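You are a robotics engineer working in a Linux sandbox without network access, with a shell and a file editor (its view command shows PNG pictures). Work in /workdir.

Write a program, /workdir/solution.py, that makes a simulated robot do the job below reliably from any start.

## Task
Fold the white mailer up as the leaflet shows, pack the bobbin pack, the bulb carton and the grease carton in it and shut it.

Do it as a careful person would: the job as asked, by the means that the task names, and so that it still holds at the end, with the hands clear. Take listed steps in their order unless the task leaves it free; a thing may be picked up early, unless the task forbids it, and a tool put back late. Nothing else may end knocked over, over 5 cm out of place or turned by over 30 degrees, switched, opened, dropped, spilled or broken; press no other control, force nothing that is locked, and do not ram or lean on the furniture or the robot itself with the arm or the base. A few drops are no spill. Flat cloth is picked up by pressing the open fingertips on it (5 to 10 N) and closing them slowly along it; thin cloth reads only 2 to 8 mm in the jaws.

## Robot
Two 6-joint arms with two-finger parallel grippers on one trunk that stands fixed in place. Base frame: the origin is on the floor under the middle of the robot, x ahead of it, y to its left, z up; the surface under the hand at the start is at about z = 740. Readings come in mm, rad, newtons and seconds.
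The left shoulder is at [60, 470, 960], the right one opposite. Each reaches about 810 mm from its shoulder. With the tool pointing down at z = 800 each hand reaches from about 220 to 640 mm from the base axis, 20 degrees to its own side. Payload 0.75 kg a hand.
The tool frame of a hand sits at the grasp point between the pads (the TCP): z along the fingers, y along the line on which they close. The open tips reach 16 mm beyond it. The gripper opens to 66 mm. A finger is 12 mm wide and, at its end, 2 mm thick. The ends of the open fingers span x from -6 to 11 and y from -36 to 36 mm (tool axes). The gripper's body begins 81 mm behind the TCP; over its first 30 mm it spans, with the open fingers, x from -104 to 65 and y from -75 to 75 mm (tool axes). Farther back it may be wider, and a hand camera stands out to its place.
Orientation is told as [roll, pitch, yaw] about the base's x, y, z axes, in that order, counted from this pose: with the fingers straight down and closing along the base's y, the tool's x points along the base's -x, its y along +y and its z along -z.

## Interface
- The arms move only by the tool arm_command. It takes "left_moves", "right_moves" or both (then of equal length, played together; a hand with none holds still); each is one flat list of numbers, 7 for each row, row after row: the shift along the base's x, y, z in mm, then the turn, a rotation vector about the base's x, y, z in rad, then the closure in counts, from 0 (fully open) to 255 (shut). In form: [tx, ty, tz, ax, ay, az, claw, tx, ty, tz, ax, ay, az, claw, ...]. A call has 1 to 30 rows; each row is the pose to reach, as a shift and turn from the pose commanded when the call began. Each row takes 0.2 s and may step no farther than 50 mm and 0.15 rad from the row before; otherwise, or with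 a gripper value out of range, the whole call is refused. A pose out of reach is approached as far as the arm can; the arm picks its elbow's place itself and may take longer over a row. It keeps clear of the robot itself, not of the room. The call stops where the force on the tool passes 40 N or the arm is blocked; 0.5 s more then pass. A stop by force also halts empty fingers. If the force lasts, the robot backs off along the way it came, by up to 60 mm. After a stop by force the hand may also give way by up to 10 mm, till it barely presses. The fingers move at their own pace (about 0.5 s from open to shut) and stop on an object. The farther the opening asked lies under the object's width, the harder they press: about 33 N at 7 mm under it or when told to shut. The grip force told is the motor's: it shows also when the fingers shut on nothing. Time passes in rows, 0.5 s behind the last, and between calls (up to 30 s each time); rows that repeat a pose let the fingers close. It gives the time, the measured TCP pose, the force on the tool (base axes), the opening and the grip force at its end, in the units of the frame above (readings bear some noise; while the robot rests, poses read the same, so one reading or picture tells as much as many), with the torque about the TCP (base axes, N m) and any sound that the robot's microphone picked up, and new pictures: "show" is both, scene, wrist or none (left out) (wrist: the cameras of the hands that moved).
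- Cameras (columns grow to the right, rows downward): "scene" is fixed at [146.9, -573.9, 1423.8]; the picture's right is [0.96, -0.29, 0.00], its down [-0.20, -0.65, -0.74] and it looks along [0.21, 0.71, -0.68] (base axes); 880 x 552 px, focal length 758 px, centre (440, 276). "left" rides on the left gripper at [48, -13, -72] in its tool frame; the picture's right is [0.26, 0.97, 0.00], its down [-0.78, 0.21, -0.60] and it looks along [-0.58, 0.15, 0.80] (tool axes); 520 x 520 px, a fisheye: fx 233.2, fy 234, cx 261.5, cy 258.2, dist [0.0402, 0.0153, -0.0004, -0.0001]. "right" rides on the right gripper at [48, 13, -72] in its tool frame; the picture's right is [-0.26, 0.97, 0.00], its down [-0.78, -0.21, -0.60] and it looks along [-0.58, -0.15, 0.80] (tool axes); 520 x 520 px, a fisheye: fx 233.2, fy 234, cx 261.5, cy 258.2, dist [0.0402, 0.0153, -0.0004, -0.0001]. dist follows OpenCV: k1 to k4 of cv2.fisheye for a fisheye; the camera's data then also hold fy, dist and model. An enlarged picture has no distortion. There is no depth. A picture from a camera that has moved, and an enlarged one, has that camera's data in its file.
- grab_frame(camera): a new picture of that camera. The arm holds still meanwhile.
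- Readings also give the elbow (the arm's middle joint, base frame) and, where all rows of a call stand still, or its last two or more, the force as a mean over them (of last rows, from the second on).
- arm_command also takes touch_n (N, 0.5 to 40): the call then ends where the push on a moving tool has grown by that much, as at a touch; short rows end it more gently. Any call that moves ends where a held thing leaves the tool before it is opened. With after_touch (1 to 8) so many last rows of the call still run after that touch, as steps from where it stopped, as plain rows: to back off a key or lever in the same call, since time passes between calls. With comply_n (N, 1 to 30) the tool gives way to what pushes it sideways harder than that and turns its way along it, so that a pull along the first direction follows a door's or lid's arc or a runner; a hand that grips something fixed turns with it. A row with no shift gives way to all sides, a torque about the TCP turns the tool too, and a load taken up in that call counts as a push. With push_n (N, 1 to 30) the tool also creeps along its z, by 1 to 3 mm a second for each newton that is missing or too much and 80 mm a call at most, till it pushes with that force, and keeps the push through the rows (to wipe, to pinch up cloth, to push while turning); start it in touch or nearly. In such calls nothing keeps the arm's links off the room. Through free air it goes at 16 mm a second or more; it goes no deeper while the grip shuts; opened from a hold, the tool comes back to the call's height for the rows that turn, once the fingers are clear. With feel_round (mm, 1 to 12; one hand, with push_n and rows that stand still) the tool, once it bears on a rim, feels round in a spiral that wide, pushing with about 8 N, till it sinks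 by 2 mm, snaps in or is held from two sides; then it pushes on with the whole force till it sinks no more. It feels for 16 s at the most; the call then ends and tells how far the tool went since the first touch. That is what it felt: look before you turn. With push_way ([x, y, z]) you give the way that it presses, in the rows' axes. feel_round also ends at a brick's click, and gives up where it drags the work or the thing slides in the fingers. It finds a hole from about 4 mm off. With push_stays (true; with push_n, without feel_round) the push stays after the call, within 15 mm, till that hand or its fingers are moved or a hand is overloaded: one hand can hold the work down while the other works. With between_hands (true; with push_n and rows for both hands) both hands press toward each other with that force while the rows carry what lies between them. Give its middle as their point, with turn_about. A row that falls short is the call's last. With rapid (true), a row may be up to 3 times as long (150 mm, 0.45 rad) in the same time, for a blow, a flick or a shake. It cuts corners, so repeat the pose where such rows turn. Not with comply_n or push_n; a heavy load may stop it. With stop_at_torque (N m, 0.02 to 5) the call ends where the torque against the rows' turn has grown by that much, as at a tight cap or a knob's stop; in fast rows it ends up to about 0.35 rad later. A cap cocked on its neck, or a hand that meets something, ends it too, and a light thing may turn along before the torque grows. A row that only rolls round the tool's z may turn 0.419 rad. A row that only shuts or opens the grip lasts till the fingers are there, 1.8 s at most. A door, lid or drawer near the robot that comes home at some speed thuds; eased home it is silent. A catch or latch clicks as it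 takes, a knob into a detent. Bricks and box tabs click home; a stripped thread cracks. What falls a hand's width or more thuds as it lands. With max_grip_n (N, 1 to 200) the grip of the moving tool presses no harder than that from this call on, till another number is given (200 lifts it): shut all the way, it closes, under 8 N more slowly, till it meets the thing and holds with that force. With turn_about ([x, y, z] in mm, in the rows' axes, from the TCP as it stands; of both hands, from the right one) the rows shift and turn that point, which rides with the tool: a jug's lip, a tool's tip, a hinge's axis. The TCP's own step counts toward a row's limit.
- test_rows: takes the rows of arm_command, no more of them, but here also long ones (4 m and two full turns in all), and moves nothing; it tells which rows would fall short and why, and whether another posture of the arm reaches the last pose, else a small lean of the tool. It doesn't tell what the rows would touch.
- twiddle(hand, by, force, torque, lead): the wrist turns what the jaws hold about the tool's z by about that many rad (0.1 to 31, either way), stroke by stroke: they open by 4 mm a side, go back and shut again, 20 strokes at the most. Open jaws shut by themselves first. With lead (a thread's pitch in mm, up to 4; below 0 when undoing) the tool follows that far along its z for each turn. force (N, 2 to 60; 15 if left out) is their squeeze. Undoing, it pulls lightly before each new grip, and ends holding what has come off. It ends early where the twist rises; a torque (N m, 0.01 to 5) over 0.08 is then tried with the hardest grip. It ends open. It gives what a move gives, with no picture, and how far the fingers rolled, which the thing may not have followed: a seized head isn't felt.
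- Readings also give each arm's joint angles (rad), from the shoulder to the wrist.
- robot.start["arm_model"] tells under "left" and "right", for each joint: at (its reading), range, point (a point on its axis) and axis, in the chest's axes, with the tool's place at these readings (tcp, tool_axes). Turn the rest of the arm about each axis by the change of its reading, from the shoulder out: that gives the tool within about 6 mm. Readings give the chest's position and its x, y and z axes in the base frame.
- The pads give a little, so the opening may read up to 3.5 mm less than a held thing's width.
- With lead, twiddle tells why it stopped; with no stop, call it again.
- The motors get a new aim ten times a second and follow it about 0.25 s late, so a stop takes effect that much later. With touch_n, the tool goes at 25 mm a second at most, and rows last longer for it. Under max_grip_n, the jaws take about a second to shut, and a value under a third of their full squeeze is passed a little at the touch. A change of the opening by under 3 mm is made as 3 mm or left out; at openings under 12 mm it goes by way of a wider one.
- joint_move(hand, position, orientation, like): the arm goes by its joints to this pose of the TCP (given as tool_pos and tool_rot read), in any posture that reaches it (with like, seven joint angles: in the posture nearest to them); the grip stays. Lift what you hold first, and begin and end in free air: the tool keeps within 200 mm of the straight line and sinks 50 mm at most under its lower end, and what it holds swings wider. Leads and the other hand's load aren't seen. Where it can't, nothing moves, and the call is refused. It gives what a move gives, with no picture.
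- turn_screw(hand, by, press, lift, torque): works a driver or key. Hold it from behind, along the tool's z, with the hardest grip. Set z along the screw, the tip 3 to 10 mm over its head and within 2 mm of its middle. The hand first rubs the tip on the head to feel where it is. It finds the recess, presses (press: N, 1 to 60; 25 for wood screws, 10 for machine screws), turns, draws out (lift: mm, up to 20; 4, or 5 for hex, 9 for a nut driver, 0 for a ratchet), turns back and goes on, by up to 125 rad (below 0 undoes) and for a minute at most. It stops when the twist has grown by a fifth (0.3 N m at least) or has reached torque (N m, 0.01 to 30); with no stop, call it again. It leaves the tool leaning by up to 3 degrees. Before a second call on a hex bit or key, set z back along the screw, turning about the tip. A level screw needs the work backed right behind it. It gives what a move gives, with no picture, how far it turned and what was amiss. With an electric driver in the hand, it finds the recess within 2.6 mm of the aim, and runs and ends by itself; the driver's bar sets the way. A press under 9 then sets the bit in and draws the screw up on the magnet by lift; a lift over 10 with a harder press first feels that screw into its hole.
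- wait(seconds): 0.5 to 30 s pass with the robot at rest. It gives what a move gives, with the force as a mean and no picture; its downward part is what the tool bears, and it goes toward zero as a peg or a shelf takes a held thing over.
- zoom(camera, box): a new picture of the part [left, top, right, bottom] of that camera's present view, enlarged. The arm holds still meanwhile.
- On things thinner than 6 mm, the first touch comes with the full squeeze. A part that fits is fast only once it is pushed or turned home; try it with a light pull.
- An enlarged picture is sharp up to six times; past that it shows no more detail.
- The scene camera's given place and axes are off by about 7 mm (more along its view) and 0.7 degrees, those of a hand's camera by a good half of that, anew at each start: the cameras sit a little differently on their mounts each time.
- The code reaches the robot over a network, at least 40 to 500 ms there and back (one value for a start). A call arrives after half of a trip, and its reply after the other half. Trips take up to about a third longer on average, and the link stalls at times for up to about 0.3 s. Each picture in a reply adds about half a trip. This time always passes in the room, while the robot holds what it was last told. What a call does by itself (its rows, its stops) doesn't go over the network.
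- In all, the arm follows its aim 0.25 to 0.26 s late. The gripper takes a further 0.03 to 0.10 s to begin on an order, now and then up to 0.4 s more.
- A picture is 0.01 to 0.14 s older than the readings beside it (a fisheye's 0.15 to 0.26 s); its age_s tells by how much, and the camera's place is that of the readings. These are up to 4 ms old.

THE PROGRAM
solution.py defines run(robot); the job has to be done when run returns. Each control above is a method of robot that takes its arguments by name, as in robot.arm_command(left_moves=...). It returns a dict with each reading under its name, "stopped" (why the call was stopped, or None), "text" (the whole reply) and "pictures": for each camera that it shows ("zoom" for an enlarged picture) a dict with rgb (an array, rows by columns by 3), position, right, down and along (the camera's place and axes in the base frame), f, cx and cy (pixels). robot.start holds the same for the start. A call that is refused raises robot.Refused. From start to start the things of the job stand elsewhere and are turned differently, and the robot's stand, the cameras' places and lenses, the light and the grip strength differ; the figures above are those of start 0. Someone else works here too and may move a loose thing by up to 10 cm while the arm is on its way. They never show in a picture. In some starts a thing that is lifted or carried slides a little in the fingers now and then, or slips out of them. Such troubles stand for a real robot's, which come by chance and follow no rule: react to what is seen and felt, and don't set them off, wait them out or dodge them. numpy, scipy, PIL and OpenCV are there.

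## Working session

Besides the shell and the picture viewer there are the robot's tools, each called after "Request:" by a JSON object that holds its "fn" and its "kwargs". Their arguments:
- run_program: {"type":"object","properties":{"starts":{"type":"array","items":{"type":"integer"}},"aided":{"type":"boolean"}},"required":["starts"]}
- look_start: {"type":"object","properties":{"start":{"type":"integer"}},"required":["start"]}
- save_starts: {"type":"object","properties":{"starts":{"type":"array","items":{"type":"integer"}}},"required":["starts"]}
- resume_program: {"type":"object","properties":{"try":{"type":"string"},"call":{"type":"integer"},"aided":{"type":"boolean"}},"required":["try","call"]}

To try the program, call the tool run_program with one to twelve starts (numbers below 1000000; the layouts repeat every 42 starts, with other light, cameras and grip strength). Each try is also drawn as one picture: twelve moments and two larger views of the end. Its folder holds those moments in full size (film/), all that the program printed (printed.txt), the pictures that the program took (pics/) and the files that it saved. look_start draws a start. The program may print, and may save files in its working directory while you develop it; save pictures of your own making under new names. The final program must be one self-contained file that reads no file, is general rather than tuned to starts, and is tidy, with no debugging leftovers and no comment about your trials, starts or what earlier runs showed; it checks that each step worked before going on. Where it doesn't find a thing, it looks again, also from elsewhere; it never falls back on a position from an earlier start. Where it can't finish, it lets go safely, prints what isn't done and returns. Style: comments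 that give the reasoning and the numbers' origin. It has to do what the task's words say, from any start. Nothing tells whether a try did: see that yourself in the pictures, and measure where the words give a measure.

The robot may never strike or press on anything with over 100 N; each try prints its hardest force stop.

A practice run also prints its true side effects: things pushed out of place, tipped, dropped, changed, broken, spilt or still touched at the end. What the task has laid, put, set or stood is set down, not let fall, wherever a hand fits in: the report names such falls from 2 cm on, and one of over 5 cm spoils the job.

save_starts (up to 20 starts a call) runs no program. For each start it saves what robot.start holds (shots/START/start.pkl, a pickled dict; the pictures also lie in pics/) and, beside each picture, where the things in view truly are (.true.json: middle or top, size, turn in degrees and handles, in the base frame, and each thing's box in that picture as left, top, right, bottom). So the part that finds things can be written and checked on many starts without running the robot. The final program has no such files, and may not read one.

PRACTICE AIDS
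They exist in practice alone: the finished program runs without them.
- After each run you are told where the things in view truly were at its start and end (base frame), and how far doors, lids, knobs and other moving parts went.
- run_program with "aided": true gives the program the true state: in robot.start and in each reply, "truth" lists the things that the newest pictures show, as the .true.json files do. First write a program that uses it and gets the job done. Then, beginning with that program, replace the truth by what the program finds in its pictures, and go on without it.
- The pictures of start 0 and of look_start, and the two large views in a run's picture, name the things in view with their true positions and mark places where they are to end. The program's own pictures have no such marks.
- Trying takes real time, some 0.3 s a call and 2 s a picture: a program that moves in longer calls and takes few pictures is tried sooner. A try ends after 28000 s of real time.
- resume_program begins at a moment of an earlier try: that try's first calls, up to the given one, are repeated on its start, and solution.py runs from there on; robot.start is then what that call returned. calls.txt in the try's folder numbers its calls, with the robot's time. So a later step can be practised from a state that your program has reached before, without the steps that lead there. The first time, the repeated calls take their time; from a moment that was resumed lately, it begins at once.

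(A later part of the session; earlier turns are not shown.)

```bash
cd /workdir; ps aux --sort=-%cpu | head -8; free -m; cat src/p7_job.py
```

```text
USER       PID %CPU %MEM    VSZ   RSS TTY      STAT START   TIME COMMAND
root        51  2.7  0.0      0     0 ?        S    Dec24  17:07 [kswapd0]
root         1  0.4  0.3  67616 13196 ?        S<Ll Dec24   2:55 /process_api --firecracker-init --addr 0.0.0.0:2024 --max-ws-buffer-size 32768 --block-local-connections --log-vsock-port 5002 --control-vsock-port 5001 --listen-vsock-port 2024 --tcp-readiness-only --auth-required
root     11453  0.4  0.0      0     0 ?        I    08:32   0:03 [kworker/0:0-virtio_vsock]
root     11479  0.2  0.0      0     0 ?        I    08:47   0:00 [kworker/0:1-virtio_vsock]
root     11450  0.2  0.0      0     0 ?        I    08:32   0:02 [kworker/1:0-cgroup_pidlist_destroy]
agent    11596  0.2  0.1   5392  4204 ?        Ss   08:47   0:00 bash /dev/fd/3
               total        used        free      shared  buff/cache   available
Mem:            3984         291        3780          13          74        3693
Swap:              0           0           0


# ---------------------------------------------------------------- the job

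EARS_SITE = vec(383, 107, -90)
WALL_SITES = {RIGHT: vec(371, 109, -90), LEFT: vec(385, 60, -85)}
PACKING_SITES = [vec(362, 58, -56), vec(345, 75, -45), vec(385, 45, -70), vec(360, 20, -90), vec(380, 120, -90)]
ASIDE_SITES = [vec(385, 200, -90), vec(345, 10, -90), vec(345, 280, -90)]
LID_SITE = vec(378, 15, -86)
HANDOVER_SITE = vec(375, 105, -90)

STEADY = leaning(5, 31, 185)
FRONT_STROKE = [(35, -101, 10, -90, 9, 0, 30), (35, -87, 8, -90, 9, 0, 30), (35, -76, 21, -90, 9, 0, 30),
                (35, -64, 32, -90, 9, 0, 30), (35, -52, 39, -101, 10, 0, 30), (35, -40, 44, -110, 12, 0, 30),
                (35, -27, 44, -116, 13, 0, 30), (35, -17, 40, -121, 15, 0, 30), (35, -9, 34, -125, 17, 0, 30),
                (35, -3, 24, -125, 17, 0, 30)]
EAR_STROKES = {
    ("back ear", LEFT): [(114, 86, 10, 0, 40, -24, 0), (116, 73, 10, 0, 40, -24, 0), (117, 49, 14, -15, 40, -39, 0),
                         (103, 29, 18, -15, 40, -39, 0), (83, 21, 20, -15, 50, -63, 0), (68, 23, 20, -15, 50, -63, 0),
                         (54, 31, 19, -25, 50, -73, 0)],
    ("front ear", LEFT): [(114, -82, 11, -20, 40, -129, 0), (114, -68, 11, -20, 40, -129, 0),
                          (112, -43, 13, -20, 40, -129, 0), (101, -28, 15, -20, 40, -129, 0),
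                          (85, -21, 17, -15, 40, -124, 0), (70, -22, 17, -15, 40, -124, 0),
                          (55, -30, 17, -15, 40, -124, 0)],
    ("back ear", RIGHT): [(119, 84, 11, 13, 38, -20, 0), (121, 67, 12, 13, 38, -20, 0), (120, 46, 14, 6, 38, -16, 0),
                          (106, 26, 19, -1, 40, -12, 0), (86, 19, 21, -7, 44, -16, 0), (66, 22, 21, -11, 50, -24, 0),
                          (52, 30, 19, -14, 54, -30, 0)],
    ("front ear", RIGHT): [(106, -62, 13, -60, 8, 30, 46), (106, -46, 13, -60, 8, 30, 30), (100, -30, 16, -45, 8, 45, 30),
                           (85, -19, 18, -30, 9, 60, 30), (68, -18, 19, -15, 10, 75, 30), (54, -23, 19, 0, 12, 88, 30),
                           (39, -31, 19, 20, 16, 92, 30)],
}
WALL_STROKE = [(208, -15, 32, 6, 46, 0, 0), (175, -15, 38, 6, 46, 0, 0), (152, -15, 52, 7, 42, 10, 0),
               (135, -18, 64, 6, 33, 35, 0), (135, -29, 62, 0, 22, 70, 58), (110, -20, 62, -11, 15, 90, 58),
               (94, -20, 53, -23, 15, 90, 58), (66, -20, 48, -40, 15, 90, 45), (67, -20, 39, -51, 14, 90, 42),
               (69, -20, 25, -70, 12, 90, 35), (72, -20, 12, -90, 11, 90, 30)]
SLOTS = {"bobbin pack": (1, 0), "bulb carton": (45, -15), "grease carton": (-44, 15)}
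OPEN_BOX = {name: 90 for name in HINGES if name not in ("lid", "flap", ("wing", LEFT), ("wing", RIGHT))}
WING_RISE, WING_SPAN = 38, 43.4
LID_HINGE, LID_LENGTH = vec(0, 54, 54.5), 104.5


BACK_LIFT = [(36, -69, 70, 52, 37, 242), (55, -69, 67, 55, 30, 246), (75, -69, 60, 54, 24, 249),
             (90, -69, 54, 49, 23, 250), (130, -69, 38, 38, 33, 251)]
BACK_PRESS = [(45, -65, 45, 52, 42, 238), (62, -65, 50, 47, 33, 240), (75, -50, 54, 38, 25, 255), (85, 0, 55, 30, 20, 260),
              (95, 25, 54, 30, 24, 255), (110, 25, 53, 24, 40, 250), (125, 20, 52, 20, 50, 250), (160, 5, 46, 18, 72, 265)]


def wing_finger(radius, angle, up=0, spread=66, gap=0):
    """The outer of two fingers `spread` apart on a circle round the flat lid's left wing crease."""
    rot = leaning(180, 9, -90)
    return vec(-72.3 - radius * cos(angle), 165, radius * sin(angle) + up) - across(rot, -X) * spread / 2, rot, gap


def back_push(table, angle, force=0):
    """Shut fingertips behind the back wall; the hand slants so that lid, wings and table stay clear of it."""
    angles, *columns = zip(*table)
    x, radius, slant, rise, roll = (np.interp(angle, angles, column) for column in columns)
    tip = vec(x, 54, CARD / 2) + radius * spoke(angle) + 4 * spoke(angle - 90)
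    return tip, pointing(sin(slant) * X - cos(slant) * spoke(rise), X) @ about(Z, roll), 0, force * spoke(angle + 100)


def crest(side, gap=0, lid=0, flap=0, push=0):
    """The pinch on the tuck flap, from one side, with lid and flap folded so far."""
    crease = LID_HINGE + LID_LENGTH * spoke(90 + lid)
    folded = about(X, lid + flap)
    return crease + folded @ (side * 42, 0, 28), folded @ pointing(-vec(side * sin(68), 0, cos(68)), Z), gap, -push * Z


def slot_goal(box, carton, up):
    """The held carton so far above its place in the box; at the side walls the hand tilts away from them."""
    x, tilt = SLOTS[carton.name]
    height = CARD + max(7, carton.size[2] / 2 - 1) + abs(sin(tilt)) * carton.size[0] / 2 + 1
    return box.goal(vec(x + 0.008 * tilt * up, 4, height + up), about(Y, tilt) @ leaning(-90, PACKING_LEAN, 90), 0)


def wing_hold(side, wing, back, gap=0):
    """The pinch on a wing of the raised lid, with wing and back wall folded so far."""
    out, tipped = vec(side * cos(wing), -sin(wing), 0), about(X, back - 90)
    tip = vec(side * 72.3, 0, 112) + 16 * out
    return 54 * Y + tipped @ tip, tipped @ pointing(-out * cos(WING_RISE) - Z * sin(WING_RISE), Z), gap


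def wing_push(side, angle, force=0):
    """One finger behind an upright lid's wing; the gap narrows so that the other finger misses the lid."""
    azimuth = np.interp(angle, (0, 120), (28, 0))
    rot = pointing(-vec(side * cos(azimuth) * cos(25), sin(azimuth) * cos(25), sin(25)), Z)
    normal = vec(side * sin(angle), cos(angle), 0)
    tip = vec(side * 72.3, 54, 107) + np.interp(angle, (0, 70), (26, 33)) * vec(side * cos(angle), -sin(angle), 0) + 1.5 * normal
    gap = min(46, 55.5 - tip[1] + np.interp(angle, (100, 135), (12, 0))) if angle > 60 else 46
    return tip + gap / 2 * across(rot, Y), rot, gap, -force * np.interp(angle, (-10, 10, 110, 140), (0, 1, 1, 0)) * normal


def straddle(lid, flap, force=0):
    """One finger on the lid and one on the flap, astride their crease."""
    crease = LID_HINGE - 12 * X + LID_LENGTH * spoke(90 + lid)
    on_lid = crease - 18 * spoke(90 + lid) + 1.5 * spoke(lid)
    on_flap = crease + 25 * spoke(90 + lid + flap) + 1.5 * spoke(lid + flap)
    rot = pointing(np.cross(unit(on_lid - on_flap), X) - np.tan(np.radians(10)) * X, X)
    return (on_lid + on_flap) / 2, rot, np.linalg.norm(on_lid - on_flap), force * spoke(lid + flap + 180)


def backstop(y, force=0):
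    return vec(-12, y, 42), leaning(146, 61, 235), 0, -force * Y


def lid_press(lid, gap=46, lean=-12, force=0):
    """The back finger on the lid, 20 mm from the flap's crease."""
    rot = pointing(-vec(0.18, -np.tan(np.radians(lean)), 1), X)
    tip = LID_HINGE - 10 * X + (LID_LENGTH - 20) * spoke(90 + lid) + 1.5 * spoke(lid)
    return tip - gap / 2 * across(rot, Y), rot, gap, -force * Z


class Job(Hands):
    """The leaflet's steps."""

    def __init__(self, robot):
        super().__init__(robot)
        self.locked = []

    def lay_out(self):
        """Choose where each fold is made, clear the cartons from there and bring the blank to the first place."""
        self.back_site = vec(max(315, self.table.front + 45), 120, -86)
        self.front_site = vec(max(398, self.table.front + 120), 118, -93)
        self.wing_site = vec(self.back_site[0], 115, -88)
        while self.table.before_leaflet(self.box.at(self.wing_site).outline()).min() < 16:
            self.wing_site[0] -= 2
        self.box = self.box.at(self.box.site - (0, 0, 360 * np.round((self.box.site[2] + 90) / 360)))

        def handy(carton):
            return self.packer(carton, Mailer(*PACKING_SITES[0], OPEN_BOX))[0] > 2

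        for _ in range(10):
            free = self.free_ground()
            crowding = [name for room, name in sorted((free(c.cloud()).min(), n) for n, c in self.cartons.items()) if room < -6]
            plans = chain((self.plan_shift(name, free, handy, self.box) for name in crowding),
                          (self.plan_haul(name, self.box) for name in crowding))
            plan = next(filter(None, plans), None)
            if not plan:
                break
            plan()
        self.centre_blank()
        self.box = Mailer(*self.box.site)
        self.sittings.append((self.box, []))
        self.portray()

    def centre_blank(self):
        self.withdraw("right")
        self.drag("left", [((x, 0), leaning(0, 0, camera)) for x in (-110, 110, -168, 168) for camera in (0, 180, 25, -25, 155, 205)],
                  self.wing_site)

    def free_ground(self):
        """A function: how far points lie from the ground that the blank and the hands will sweep."""
        sites = [*self.route(self.wing_site), *np.linspace(self.wing_site, self.front_site, 5)]
        swept = cKDTree(np.vstack([self.box.at(site).cloud()[::2] for site in sites]))
        near, far = self.wing_site[0], self.front_site[0]

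        def free(points):
            beyond = np.maximum(near - points[..., 0], points[..., 0] - far)
            edge = 110 - np.interp(beyond, (65, 85, 115, 135), (212, 165, 165, 132))
            beside = np.maximum(edge - points[..., 1], points[..., 0] - far - 215)
            return np.minimum(swept.query(points, distance_upper_bound=100)[0] - 14, beside)
        return free

    def steady(self, force, spot=(126, 0), favour=None):
        return self.hold("right", spot, STEADY, force, favour)

    def slide(self, site):
        self.drag("right", [((124, 0), STEADY)], site)

    def nip_wing(self):
        """Raise the left wing by the friction of a fingertip that bears on its cut edge."""
        arm = self.arms["left"]

        def height():
            return (self.at("left") + across(self.axes("left"), -X) * arm.width / 2)[2]

        outside = WING_SPAN + 6
        self.go("left", wing_finger(outside, 0, 14, 66, 66))
        self.settle("left", wing_finger(outside, 0, 9, 66, 66))
        heights = []
        for up in range(0, -19, -3):          # down till the table stops the finger
            self.go("left", wing_finger(outside, 0, up, 66, 66), pace=3, touching=True)
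            heights.append(height())
            if len(heights) > 2 and heights[-3] - heights[-1] < 1.2:
                break
        for _ in range(2):
            self.go("left", *[wing_finger(outside, 0, up)] * 2, touching=True, max_grip_n=4.5)
        radius = WING_SPAN + 2
        self.go("left", wing_finger(radius, 0, up), pace=1.2, touching=True)
        while height() < heights[-1] + 4 and up < 16:
            up, radius = up + 1.5, max(radius - 0.8, WING_SPAN - 5)
            self.go("left", wing_finger(radius, 0, up), touching=True)
        angles = np.linspace(np.degrees(up / WING_SPAN) + 5, 50, 8)
        self.go("left", *[wing_finger(WING_SPAN - 5, angle) for angle in angles], pace=3, touching=True)
        self.go("left", *[wing_finger(WING_SPAN - 5, 50, 0, 66, 66)] * 2, wing_finger(WING_SPAN + 8, 25, 0, 50, 50),
                wing_finger(WING_SPAN + 8, 5, 0, 40, 40), max_grip_n=200)
        self.expect({("wing", LEFT): 28})
        self.see(*HANDS, loose={("wing", LEFT): 20})

    def take_wing(self):
        """Pin the lid, get a finger under its left wing, stand the wing up and pinch it."""
        self.fly("left", wing_finger(WING_SPAN + 6, 0, 60, 66, 66))
        self.see("left")
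        (spot, held, _), = self.choose("right", [[posed((50, 120, 12, a, 32, a + 180, 66))] for a in (0, -12, -25)], enough=8)
        self.hold("right", spot[:2], held, 22)
        self.see(*HANDS)
        for _ in range(3):
            if self.box.folds["wing", LEFT] < 12:
                self.nip_wing()
        self.require(("wing", LEFT), 12)
        self.go("left", wing_finger(WING_SPAN + 8, 5, 0, 40, 40))
        self.go("left", *[wing_finger(42, angle, -down, 40, 40) for angle, down in
                          ((25, 13), (35, 13), (45, 13), (60, 14), (75, 17), (90, 22))], pace=6, touching=True)
        self.go("left", *[self.wing_pinch(0, gap) for gap in (20, 0, 0)], pace=6, touching=True)
        self.expect({("wing", LEFT): 90})

    @staticmethod
    def wing_pinch(back, gap=0):
        rise = np.interp(back, (0, 45, 80, 100), (90, 125, 135, 138))
        tip = vec(-72.3, 54, CARD / 2) + 114 * spoke(back) + 16.5 * spoke(back + 90)
        return tip, pointing(-spoke(rise), spoke(rise + 90)), gap

    def start_back_wall(self):
        """Swing lid and back wall up by the wing, far enough for fingers to get behind the wall."""
        if self.box.folds["back"] > 28:
            return
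        self.centre_blank()
        self.take_wing()
        self.unhold("right", 14)
        goal, = self.choose("right", [[posed((45, y, 14, a, 32, 180, 0))] for y, a in ((-15, -20), (-10, -10), (-5, 0))])
        self.fly("right", goal)
        pressed = raised(goal, -11)
        self.go("right", pressed, (*pressed, -22 * Z), pace=4, touching=True)
        self.go("left", *[self.wing_pinch(angle) for angle in np.linspace(0, 96, 16)], pace=12, touching=True, max_grip_n=18)
        self.robot.wait(seconds=15)
        opened = self.wing_pinch(96, 40)
        self.go("left", opened, opened, backed(opened, 40), max_grip_n=200)
        self.expect({"back": 41, ("wing", LEFT): 52})
        self.unhold("right", 20)
        self.fly("left", posed((190, 20, 150, 0, 20, -90, 66), LEFT))
        self.see(*HANDS, loose={"back": 15, "lid": 8, ("wing", LEFT): 15})
        self.require("back", 28)

    def nip_front_wall(self):
        """One finger pins the bottom, the other bears on the wall's cut edge; the hand then rolls over the first."""
        middle, force = vec(24, -78, 0), 22
        self.fly("left", (middle + 60 * Z, leaning(0, 0, 0), 66))
        self.see(*HANDS)
        rot = self.hold("left", middle[:2], about(-X, -2.6) @ leaning(0, 0, 0), force, favour=Y)
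        outer = across(rot, -Y)
        pin = middle + 1.5 * Z - 33 * outer

        def rolled(angle, gap, push):
            return pin + about(-X, angle) @ outer * 30.5, about(-X, angle) @ rot, gap, -push * Z
< truncated lines 267-322 >
...(30, (150, 0))
        start = back_push(BACK_LIFT, 55)
        self.fly("left", (start[0] + (-90, 18, 32), *start[1:3]))
        self.see(*HANDS)
        first = min(self.box.folds["back"] - 4, 85)
        self.go("left", back_push(BACK_PRESS, min(first, 62)))
        self.go("left", *[back_push(BACK_PRESS, angle, np.interp(angle, (110, 150), (0, 13))) for angle in np.linspace(66, 150, 15)],
                pace=8, touching=True)
        self.robot.wait(seconds=20)
        self.go("left", *[back_push(BACK_PRESS, angle) for angle in np.linspace(140, 80, 10)], pace=15)
        end = back_push(BACK_PRESS, 78)
        self.go("left", (end[0] + (-60, 12, 21), *end[1:3]))
        self.expect({"back": 88})
        self.fly("left", raised(posed(EAR_STROKES["back ear", LEFT][0], LEFT), 70))
        self.see(*HANDS, loose={"back": 12, "front": 8, ("wing", LEFT): 10, ("back ear", LEFT): 10, ("back ear", RIGHT): 10})
        self.unhold("right", 20)
        self.require("back", 76)

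    def ear(self, name):
        side = name[1]
        hand, stroke = hand_of(side), [posed(row, side) for row in EAR_STROKES[name]]
        self.fly(hand, backed(stroke[0], 60))
        self.see(*HANDS)
        self.go(hand, backed(stroke[0], 60), stroke[0])
        self.go(hand, *stroke[1:], pace=6, touching=True)
        self.robot.wait(seconds=8)
        self.go(hand, *stroke[-2:2:-1], backed(stroke[3], 60), pace=10)
        self.expect({name: 80})
        self.see(*HANDS, loose={name: 15})
        self.require(name, 62)

    def ears(self, side):
        if side == LEFT:
            self.withdraw("left")
            self.slide(EARS_SITE)
            self.steady(26)
        else:
            self.slide(EARS_SITE)
            self.hold("left", (-125, 0), leaning(175, 28, -5), 25)
        for name in (("back ear", side), ("front ear", side)):
            if self.box.folds[name] < 62:
                self.ear(name)
        self.unhold(hand_of(-side))

    def square_lid(self, side):
        """Set the wing flat and the back wall upright: a leaning wall tilts its ear up into the side wall's way."""
        hand = hand_of(side)
        wing, back = min(self.box.folds["wing", side], 26), self.box.folds["back"] + self.box.folds["lid"] / 2
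        self.bear(self.handle(push=12))
        opened = wing_hold(side, wing, back, 56)
        self.fly(hand, backed(opened, 60))
        self.go(hand, opened, *[wing_hold(side, wing, back)] * 3, pace=12, touching=True, max_grip_n=200)
        if wing > 3:
            self.go(hand, *[wing_hold(side, angle, 90) for angle in np.linspace(wing, -16, 5)], pace=10, touching=True)
            self.robot.wait(seconds=4)
        opened = wing_hold(side, 0, 93, 40)
        self.go(hand, *[wing_hold(side, 0, 93)] * 3, pace=6, touching=True)
        self.go(hand, opened, opened, backed(opened, 60), pace=12)
        self.expect({"back": 89, ("wing", side): 0})
        self.see(hand, loose={("wing", side): 10, "back": 5})
        self.bear(self.handle())

    def roll_wall(self, side):
        hand, other = hand_of(side), hand_of(-side)
        stroke = [posed(row, side) for row in WALL_STROKE]
        self.carry(WALL_SITES[side], 8)
        self.fly(hand, posed((235, -15, 90, *WALL_STROKE[0][3:]), side))
        self.see(hand)
        self.bear(self.handle(up=12, roll=12))
        self.go(hand, posed((225, -15, 60, *WALL_STROKE[0][3:]), side), stroke[0])
        self.go(hand, stroke[1], pace=5, touching=True)
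        self.rig.move(**{hand: [self.box.goal(*stroke[2])] * 2,
                         other: [self.box.goal(*self.handle(up=2)), self.box.goal(*self.handle(push=12))]},
                      pace=5, touching=True)
        self.go(hand, *stroke[3:6], pace=6, touching=True)
        self.go(hand, *stroke[6:], pace=6, touching=True)
        self.expect({("outer", side): 90, ("top", side): 90, ("inner", side): 90})

    def lock_wall(self, side):
        hand, arm, clicks = hand_of(side), self.arms[hand_of(side)], self.rig.clicks
        for height in (12, 16, 19, 22, 25):
            pinch = posed((80, -20, height, -90, 11, 90, 0), side)
            self.go(hand, *[pinch] * 4, touching=True, max_grip_n=15)
            if arm.width < 11:
                break
        tip, rot = self.at(hand), pinch[1]
        for force, grip in ((5, 15), (15, 15), (25, 15), (15, 8)):
            self.go(hand, *[(tip, rot, 0, -force * Z)] * 4, touching=True, max_grip_n=grip)
        self.go(hand, (tip, rot, 0), touching=True)
        self.go(hand, (tip, rot, 30), (tip, rot, 30), backed((tip, rot, 30), 60), pace=10, max_grip_n=200)
        top = posed((78, -18, 57, 0, 0, 50, 0), side)
        if self.rig.clicks < clicks + 2:
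            self.go(hand, raised(top, 25), raised(top, 7))
            self.settle(hand, raised(top, 7))
            self.go(hand, (*top, -25 * Z), touching=True)
            self.go(hand, top, raised(top, 35))
        if self.rig.clicks == clicks:
            self.expect({("outer", side): 50, ("top", side): 37, ("inner", side): 68})
            raise Unfinished("the side wall's tabs have not clicked")
        self.locked.append(side)

    def side_wall(self, side):
        if side in self.locked:
            return
        self.withdraw(hand_of(side))
        self.grab(-side)
        self.square_lid(side)
        self.roll_wall(side)
        self.lock_wall(side)
        if side == LEFT:
            self.withdraw("left")
            self.carry(PACKING_SITES[0])
        self.let_go()

    def move_box(self, site):
        """Carry the box by its front wall; where neither hand can go the whole way, each takes a part."""
        rooms = {side: self.gauge(hand_of(side), ["mailer", "partner"]) for side in (RIGHT, LEFT)}

        def ease(side, end):
            goals = [self.box.at(at).goal(*posed(HANDLE, side)) for at in np.linspace(self.box.site, end, 4)]
            return min(10, self.ease(hand_of(side), goals, rooms[side]))

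        for end in [site] if max(ease(side, site) for side in rooms) > 3 else [HANDOVER_SITE, site]:
            if np.abs((self.box.site - end) / (8, 10, 3)).max() > 1:
                side = max(rooms, key=lambda side: ease(side, end))
                self.withdraw(hand_of(-side))
                self.grab(side)
                self.carry(end, 3)
                self.let_go()

    def packer(self, carton, box):
        """The room, hand and grasp with which a carton is best taken to its slot in a box."""
        options = []
        for hand in HANDS[::-1]:
            room = self.gauge(hand, [carton.name, "partner"], mailer=box)
            reach = self.ease(hand, [slot_goal(box, carton, up) for up in (0, 80)], lambda q, gap: 99)
            options += [(min(3, reach, self.grasp_ease(hand, carton, grasp, room)), hand, grasp)
                        for grasp in ((PACKING_LEAN, 1, 1), (PACKING_LEAN, -1, 1))]
        return max(options, key=lambda option: option[0])

    def make_way(self, name):
        """Move the box, or else the carton, so that a hand can take the one to the other."""
        others = cKDTree(np.vstack([carton.cloud() for carton in self.cartons.values()]))

        def passable(site):
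            way = np.vstack([self.low_outline(self.box.at(between)) for between in np.linspace(self.box.site, site, 6)[1:]])
            return self.table.margin(self.low_outline(self.box.at(site))).min() > 0 and others.query(way)[0].min() > 8

        for site in filter(passable, PACKING_SITES):
            if self.packer(self.cartons[name], self.box.at(site))[0] > 1:
                return self.move_box(site)
        packing = self.box.at(PACKING_SITES[0])
        for site in [self.box.site, *filter(passable, ASIDE_SITES)]:
            box = self.box.at(site)
            near = cKDTree(np.vstack([packing.cloud(), box.cloud()])[:, :2])
            reach = np.linalg.norm(vec(*self.cartons[name][1:3]) - HANDY_SPOT)

            def free(points):
                nearer = max(reach, 150) - np.linalg.norm(points[..., :2] - HANDY_SPOT, axis=-1)
                return np.minimum(near.query(points[..., :2])[0] - 45, nearer)

            plan = (self.plan_shift(name, free, lambda there: self.packer(there, packing)[0] > 2, box)
                    or self.plan_haul(name, box))
            if plan:
                self.move_box(site)
                return plan()
        raise Unfinished(f"the {name} lies where no hand can take it")

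    def pack(self, name):
        for _ in range(10):
            if (np.abs(self.box.local(self.cartons[name].world(Z / 2))[:2]) < (70, 46)).all():
                del self.cartons[name]
                return
            ease, hand, grasp = self.packer(self.cartons[name], self.box)
            if ease < -1:
                self.make_way(name)
                continue
            self.give_way(hand)
            self.travel(hand, slot_goal(self.box, self.cartons[name], 80)._replace(gap=66))
            self.see(hand)
            if self.pick(hand, name, grasp):
                self.put(*(slot_goal(self.box, self.cartons[name], up) for up in (70, 0)))
                self.find_cartons([name], [self.rig.look(hand)])
        raise Unfinished(f"the {name} is not packed")

    def take_flap(self, side):
        """Pinch the tuck flap as it stands, set it and the lid upright, and press the box down by it."""
        hand, folds = hand_of(side), self.box.folds
        self.fly(hand, backed(crest(side, 36, folds["lid"], folds["flap"]), 60))
        self.see(hand)
        folds = self.box.folds
        lid, flap = folds["lid"] + 1.4 * (folds["back"] - 90), folds["flap"]      # the back wall swings the flap farther
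        opened = crest(side, 36, lid, flap)
        self.go(hand, backed(opened, 45), opened, pace=10, max_grip_n=200)
        self.settle(hand, opened)
        self.go(hand, *[crest(side, 0, lid, flap)] * 4, crest(side, push=6), pace=8, touching=True)
        if not 1 < self.arms[hand].width < 6:
            raise Unfinished("the tuck flap is not between the fingers")

    def leave_flap(self, side, lid=0, flap=0):
        hand, opened = hand_of(side), crest(side, 34, lid, flap)
        self.go(hand, crest(side, 0, lid, flap), touching=True)
        self.go(hand, opened, opened, backed(opened, 100), pace=12)

    def fold_wing(self, side):
        self.move_box(LID_SITE)
        self.take_flap(-side)
        hand, start = hand_of(side), wing_push(side, -35)
        aside = vec(side, 0, 0.3)
        self.fly(hand, (start[0] + 50 * aside, *start[1:3]))
        self.go(hand, start)
        self.see(hand)
        self.sweep({hand: [wing_push(side, angle, 4) for angle in np.linspace(-20, 152, 18)]})
        self.robot.wait(seconds=15)
        end = wing_push(side, 75)
        self.go(hand, *[wing_push(side, angle) for angle in np.linspace(152, 75, 7)], (end[0] + 100 * aside, *end[1:3]), pace=10)
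        self.expect({("wing", side): 88})
        self.see(hand, loose={("wing", side): 12})
        self.leave_flap(-side)
        self.require(("wing", side), 80)

    def prefold(self):
        self.move_box(LID_SITE)
        self.take_flap(RIGHT)
        self.fly("left", (vec(-190, 90, 110), backstop(0)[1], 0))
        self.go("right", *[crest(RIGHT, 0, 0, angle, 5) for angle in np.linspace(0, 84, 9)], pace=6, touching=True)
        self.robot.wait(seconds=8)
        self.sweep({"right": [crest(RIGHT, 0, 56 * t, 84 - 30 * t, 3) for t in np.linspace(0, 1, 9)]})
        self.robot.wait(seconds=12)
        self.go("right", *[crest(RIGHT, 0, 56 - 24 * t, 54 - 6 * t) for t in np.linspace(0, 1, 5)], pace=6, touching=True)
        self.leave_flap(RIGHT, 32, 48)
        self.expect({"lid": 31, "flap": 44})
        self.see(*HANDS, loose={"lid": 10, "flap": 12})
        self.require("lid", 20)
        self.require("flap", 32)

    def tuck(self):
        lid, flap = self.box.folds["lid"], self.box.folds["flap"]
        self.fly("left", (vec(-98, 87, 63), *backstop(0)[1:3]))
        self.go("left", backstop(67))
        self.settle("left", backstop(67))
        self.go("left", backstop(54), pace=3, touching=True)
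        self.see(*HANDS)
        behind = self.at("left")[1]
        first = straddle(58, flap + 3)

        def lowering(angle):
            return first[0] + LID_LENGTH * (spoke(90 + angle) - spoke(148)), *first[1:3]

        self.fly("right", (lowering(lid)[0] + (20, 0, 36), *first[1:3]))
        self.go("right", raised(lowering(lid), 12))
        self.see("right")
        self.sweep({"right": [lowering(angle) for angle in np.linspace(lid, 58, 6)]})
        marks = [(58, flap + 3), (57, 75), (57, 95), (57, 112), (58, 113), (65, 111), (73, 105)]
        path = [(*at, np.interp(at[1], (50, 110), (0, 5))) for a, b in zip(marks, marks[1:]) for at in np.linspace(a, b, 4)[1:]]
        self.sweep({"right": [straddle(*at) for at in path], "left": [backstop(behind, at[2]) for at in path]}, pace=5)
        self.rig.move(left=self.box.goal(*backstop(behind)), right=self.box.goal(*lid_press(73, 36, 25)), pace=4, touching=True)
        self.go("left", backstop(behind + 5), (vec(-68, 75, 54), *backstop(0)[1:3]))
        self.go("right", lid_press(74, 46, 5), lid_press(75), pace=4, touching=True)

    def shut(self):
        if self.box.folds["lid"] < 68:
            self.tuck()
        else:
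            self.fly("right", raised(lid_press(self.box.folds["lid"]), 30))
            self.see("right")
        for angle, force in ((80, 2), (85, 2), (90, 2), (91, 5), (91, 10), (91, 15)):
            self.go("right", lid_press(angle, force=force), pace=4, touching=True)
        self.robot.wait(seconds=5)
        self.go("right", lid_press(90), raised(lid_press(90), 50), pace=6)
        self.expect({"lid": 90, "flap": 90})
        self.see(*HANDS, loose={"lid": 8})
        self.require("lid", 86)

    def steps(self):
        """What is to be done, in order: its name, the method with its arguments, and the creases that it bends."""
        yield "finding the things", (self.survey,), []
        yield "laying the blank out", (self.lay_out,), []
        yield "starting the back wall", (self.start_back_wall,), [("wing", LEFT), "back"]
        yield "the front wall", (self.front_wall,), ["front"]
        yield "lifting the back wall", (self.lift_back_wall,), ["back"]
        yield "the back wall", (self.press_back_wall,), ["back"]
        for side in (LEFT, RIGHT):
            yield f"the {hand_of(side)} ears", (self.ears, side), [("back ear", side), ("front ear", side)]
        for side in (RIGHT, LEFT):
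            yield f"the {hand_of(side)} side wall", (self.side_wall, side), [(part, side) for part in ("outer", "top", "inner")]
        for name in SLOTS:
            yield f"packing the {name}", (self.pack, name), []
        for side in (RIGHT, LEFT):
            yield f"the lid's {hand_of(side)} wing", (self.fold_wing, side), [("wing", side)]
        yield "creasing the tuck flap", (self.prefold,), ["lid", "flap"]
        yield "shutting the lid", (self.shut,), ["lid", "flap"]
```

```bash
cd /workdir; sed -n 262,325p src/p7_job.py; cat src/p8_run.py; cat dev/d2.py; cat c.sh
```

```text
        self.see(*HANDS, loose={"front": 15})

    def front_wall(self):
        self.slide(self.front_site)
        self.fly("right", (vec(190, 0, 70), STEADY, 66))
        for _ in range(4):
            if self.box.folds["front"] < 12:
                self.nip_front_wall()
        self.require("front", 12)
        self.steady(28, favour=-Y)
        self.see(*HANDS)
        stroke = [posed(row) for row in FRONT_STROKE]
        first = np.searchsorted((40, 40, 62), self.box.folds["front"])        # the first pose outside the wall
        if first:
            self.fly("left", raised(stroke[first], 55))
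        else:
            self.fly("left", raised(stroke[0], 27))
        self.go("left", stroke[first])
        self.go("left", *stroke[first + 1:], pace=6, touching=True)
        self.robot.wait(seconds=15)
        self.go("left", *[raised(goal, 3) for goal in stroke[:3:-1]], raised(stroke[2], 55), pace=10)
        self.expect({"front": 85})
        self.see(*HANDS, loose={"front": 15})
        self.unhold("right", 20)
        self.require("front", 72)

    def lift_back_wall(self):
        if self.box.folds["back"] > 54:
            return
        self.withdraw("left")
        self.slide(self.back_site)
        self.steady(30, (122, 0))
        start = back_push(BACK_LIFT, 33)
        self.fly("left", (start[0] + (-90, 18, 32), *start[1:3]))
        self.see(*HANDS)
        self.go("left", start)
        for a, b in ((40, 70), (75, 95), (100, 115), (120, 135)):
            self.go("left", *[back_push(BACK_LIFT, angle) for angle in np.linspace(a, b, 4)], pace=8, touching=True)
        self.robot.wait(seconds=10)
        end = back_push(BACK_LIFT, 55)
        self.go("left", *[back_push(BACK_LIFT, angle) for angle in np.linspace(120, 55, 6)], (end[0] + (-90, 18, 32), *end[1:3]), pace=15)
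        self.expect({"back": 70})
        self.see(*HANDS, loose={"back": 15})
        self.unhold("right", 14)
        self.require("back", 54)

    def press_back_wall(self):
        self.slide(self.back_site)
        self.steady(30, (150, 0))
        start = back_push(BACK_LIFT, 55)
        self.fly("left", (start[0] + (-90, 18, 32), *start[1:3]))
        self.see(*HANDS)
        first = min(self.box.folds["back"] - 4, 85)
        self.go("left", back_push(BACK_PRESS, min(first, 62)))
        self.go("left", *[back_push(BACK_PRESS, angle, np.interp(angle, (110, 150), (0, 13))) for angle in np.linspace(66, 150, 15)],
                pace=8, touching=True)
        self.robot.wait(seconds=20)
        self.go("left", *[back_push(BACK_PRESS, angle) for angle in np.linspace(140, 80, 10)], pace=15)
        end = back_push(BACK_PRESS, 78)
        self.go("left", (end[0] + (-60, 12, 21), *end[1:3]))
        self.expect({"back": 88})
        self.fly("left", raised(posed(EAR_STROKES["back ear", LEFT][0], LEFT), 70))
        self.see(*HANDS, loose={"back": 12, "front": 8, ("wing", LEFT): 10, ("back ear", LEFT): 10, ("back ear", RIGHT): 10})
        self.unhold("right", 20)


def run(robot):
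    job = Job(robot)
    steps = list(job.steps())
    try:
        while steps:
            _, step, creases = steps[0]
            job.insist(*step, loose=creases)
            steps.pop(0)
        print("The mailer is folded, packed and shut.")
    except Unfinished as trouble:
        print(f"Stopped: {trouble}. Not done: {', '.join(name for name, *_ in steps)}.")
        job.get_clear()
    for hand in HANDS:
        with suppress(Unfinished):
            job.withdraw(hand)


import pickle, os, time, sys
np.set_printoptions(precision=1, suppress=True, linewidth=160)
TN={'front':'front wall','back':'back wall','lid':'lid','flap':'tuck flap'}
for _s,_w in((-1,'left'),(1,'right')):
    for _k,_n in (('front ear','front ear'),('back ear','back ear'),('outer','outer wall'),('top','wall top'),('inner','inner wall'),('wing','lid wing')): TN[_k,_s]=_w+' '+_n
def sh(k): return k if isinstance(k,str) else ''.join(w[0] for w in k[0].split())+'LR'[k[1]>0]
class Counted:
    def __init__(s,robot,n): s.r,s.n,s.truth,s.log=robot,n,{},[]; s.note(robot.start)
    def note(s,r):
        for t in r.get('truth') or []: s.truth[t['name']]=t
    def __getattr__(s,k):
        f=getattr(s.r,k)
        if k in('start','Refused'): return f
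        def g(**kw):
            s.n+=1; r=f(**kw); s.note(r)
            if r.get('stopped') or r.get('heard') or 'out of reach' in r['text']: s.log.append(f"{s.n} ! {(r.get('stopped') or '')[:90]} {r.get('heard') or ''} {'reach' if 'out of reach' in r['text'] else ''}")
            if k=='arm_command':
                fr=sys._getframe(1)
                while fr.f_back and fr.f_code.co_name in('move','go','settle','fly','travel','sweep','bear','<listcomp>'): fr=fr.f_back
                J=s.job; hs=[h for h in HANDS if h+'_moves' in kw]; [a.read(r) for a in J.arms.values()]; m=s.truth.get('white mailer')
                s.log.append(f"{s.n} {fr.f_code.co_name} "+' '.join(f"{h[0]}{J.at(h) if J.box else ''} g{J.arms[h].width:.0f} F{np.round(J.arms[h].force@(J.box.rot if J.box else np.eye(3)))}" for h in hs)+(f" {np.round(J.tsite()-J.box.site)} t{m['tilt']} "+J.tf() if m and J.box else ''))
            return r
        return g
class Dev(Job):
    TRUTH=True; gauge_=None
    def tfolds(s): return {k:s.robot.truth['white mailer '+n]['now'] for k,n in TN.items() if 'white mailer '+n in s.robot.truth}
    def tf(s): return ' '.join(f'{sh(k)}{v:.0f}' for k,v in s.tfolds().items() if abs(v)>1.5)
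    def tsite(s):
        t=s.robot.truth['white mailer']; site=vec(*t['centre'][:2],t['yaw'])
        if s.gauge_ is not None:
            a,b=Mailer(*s.gauge_[0]),Mailer(*s.gauge_[1]); site=vec(*b.world(a.local(vec(*site[:2],TABLE)))[:2],site[2]+b.site[2]-a.site[2])
        site[2]+=360*np.round((s.box.site[2]-site[2])/360); return site
    def portray(s,*a):
        super().portray(*a)
        if 'white mailer' in s.robot.truth: s.gauge_=None; s.gauge_=(s.tsite(),s.box.site); print('  cal',s.box.site,s.box.site-s.gauge_[0],round(s.blur,2),[len(m) for _,m in s.sittings])
    def find_cartons(s,names,views=()):
        super().find_cartons(names,views)
        for n in names:
            t=[v for k,v in s.robot.truth.items() if n in k]; c=s.cartons[n]
            if t: s.robot.log.append(f"{s.robot.n} FIND {n} {vec(c.x,c.y,c.yaw)} err {vec(c.x,c.y)-t[0]['centre'][:2]} local {s.box.local(vec(*t[0]['centre']))}")
    def review(s,loose): return s.watched(super().review,(loose,),{},'review')
    def see(s,*hands,**k): return s.watched(super().see,hands,k,sys._getframe(1).f_code.co_name)
    def watched(s,f,a,k,tag):
        guess=s.box; n0=s.robot.n; look=s.rig.look; V=[]
        def rec(h):
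            v=look(h); V.append((h,v.picture,{n:(a.q.copy(),a.width) for n,a in s.arms.items()})); return v
        s.rig.look=rec
        try: return f(*a,**k)
        finally:
            del s.rig.look
            if 'white mailer' in s.robot.truth:
                T=s.tfolds(); ts=s.tsite()
                s.dump.append(dict(tag=tag,n=n0,V=V,cal={h:(a.offsets,a.mount,a.white) for h,a in s.arms.items()},guess=(guess.site,guess.folds),k=k,true=(ts,T)))
                s.robot.log.append(f"{n0} SEE {tag} err {s.box.site-ts} "+' '.join(f'{sh(n)}{s.box.folds[n]:.0f}/{v:.0f}' for n,v in T.items() if abs(s.box.folds[n]-v)>4))
                if s.TRUTH: s.box=Mailer(*ts,{**guess.folds,**T})
def stages(robot,first=0,last=99,resume=None,truth=False,extra=None):
    J=Dev.__new__(Dev)
    if resume:
        d=pickle.load(open(resume,'rb')); robot=Counted(robot,d.pop('n')); robot.truth={**d.pop('truth'),**robot.truth}; J.rig=Rig.__new__(Rig); J.rig.robot=J.robot=robot; J.rig.reply=robot.start; J.rig.clicks=0; J.arms=J.rig.arms={}; J.locked=[]
        for n,v in d.pop('arms').items(): J.arms[n]=Arm.__new__(Arm); J.arms[n].white={'left':vec(230,236,230),'right':vec(240,234,221)}[n]; J.arms[n].__dict__.update(v)
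        b=d.pop('box'); J.box=Mailer(*b[0],b[1]); J.table=Table.__new__(Table); J.table.__dict__.update(d.pop('table')); J.cartons={n:Carton(*c) for n,c in d.pop('cartons').items()}; st=d.pop('start'); J.sittings=[(J.box,[])]; J.__dict__.update(d)
    else: robot=Counted(robot,0); J.__init__(robot); st=robot.start
    robot.job=J; J.dump=[]; J.TRUTH=truth; st={k:v for k,v in st.items()}; out=[]
    global print
    import builtins
    def print(*a):
        robot.log.append(f"{robot.n} PRINT "+' '.join(map(str,a))); builtins.print(robot.n,*a)
    try:
        if extra: extra(J)
        for k,(name,step,creases) in list(enumerate(J.steps()))[first:last]:
            robot.log.append(f'{robot.n} == {k} {name}')
            J.insist(*step,loose=creases)
            d={k:v for k,v in J.__dict__.items() if k not in('rig','robot','arms','box','table','cartons','sittings','dump','TRUTH','fit')}
            pickle.dump(dict(d,n=robot.n,truth=robot.truth,start=st,arms={n:dict(a.__dict__) for n,a in J.arms.items()},box=(J.box.site,J.box.folds),table=J.table.__dict__,cartons={n:tuple(c) for n,c in J.cartons.items()}),open(f'{k+1}.pkl','wb'))
            out.append(f'{k+1}:{robot.n}')
        if last>16:
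            for hand in HANDS: J.withdraw(hand)
    except Unfinished as e: print('UNFINISHED',e)
    finally:
        print(' '.join(out),J.tf())
        pickle.dump((st,J.dump),open('sees.pkl','wb')); open('log.txt','w').write('\n'.join(robot.log))
#!/bin/bash
cd /workdir; cat src/p[0-9]_*.py "$@" > solution.py; python3 -c "import ast;ast.parse(open('solution.py').read())"; date +%T
```

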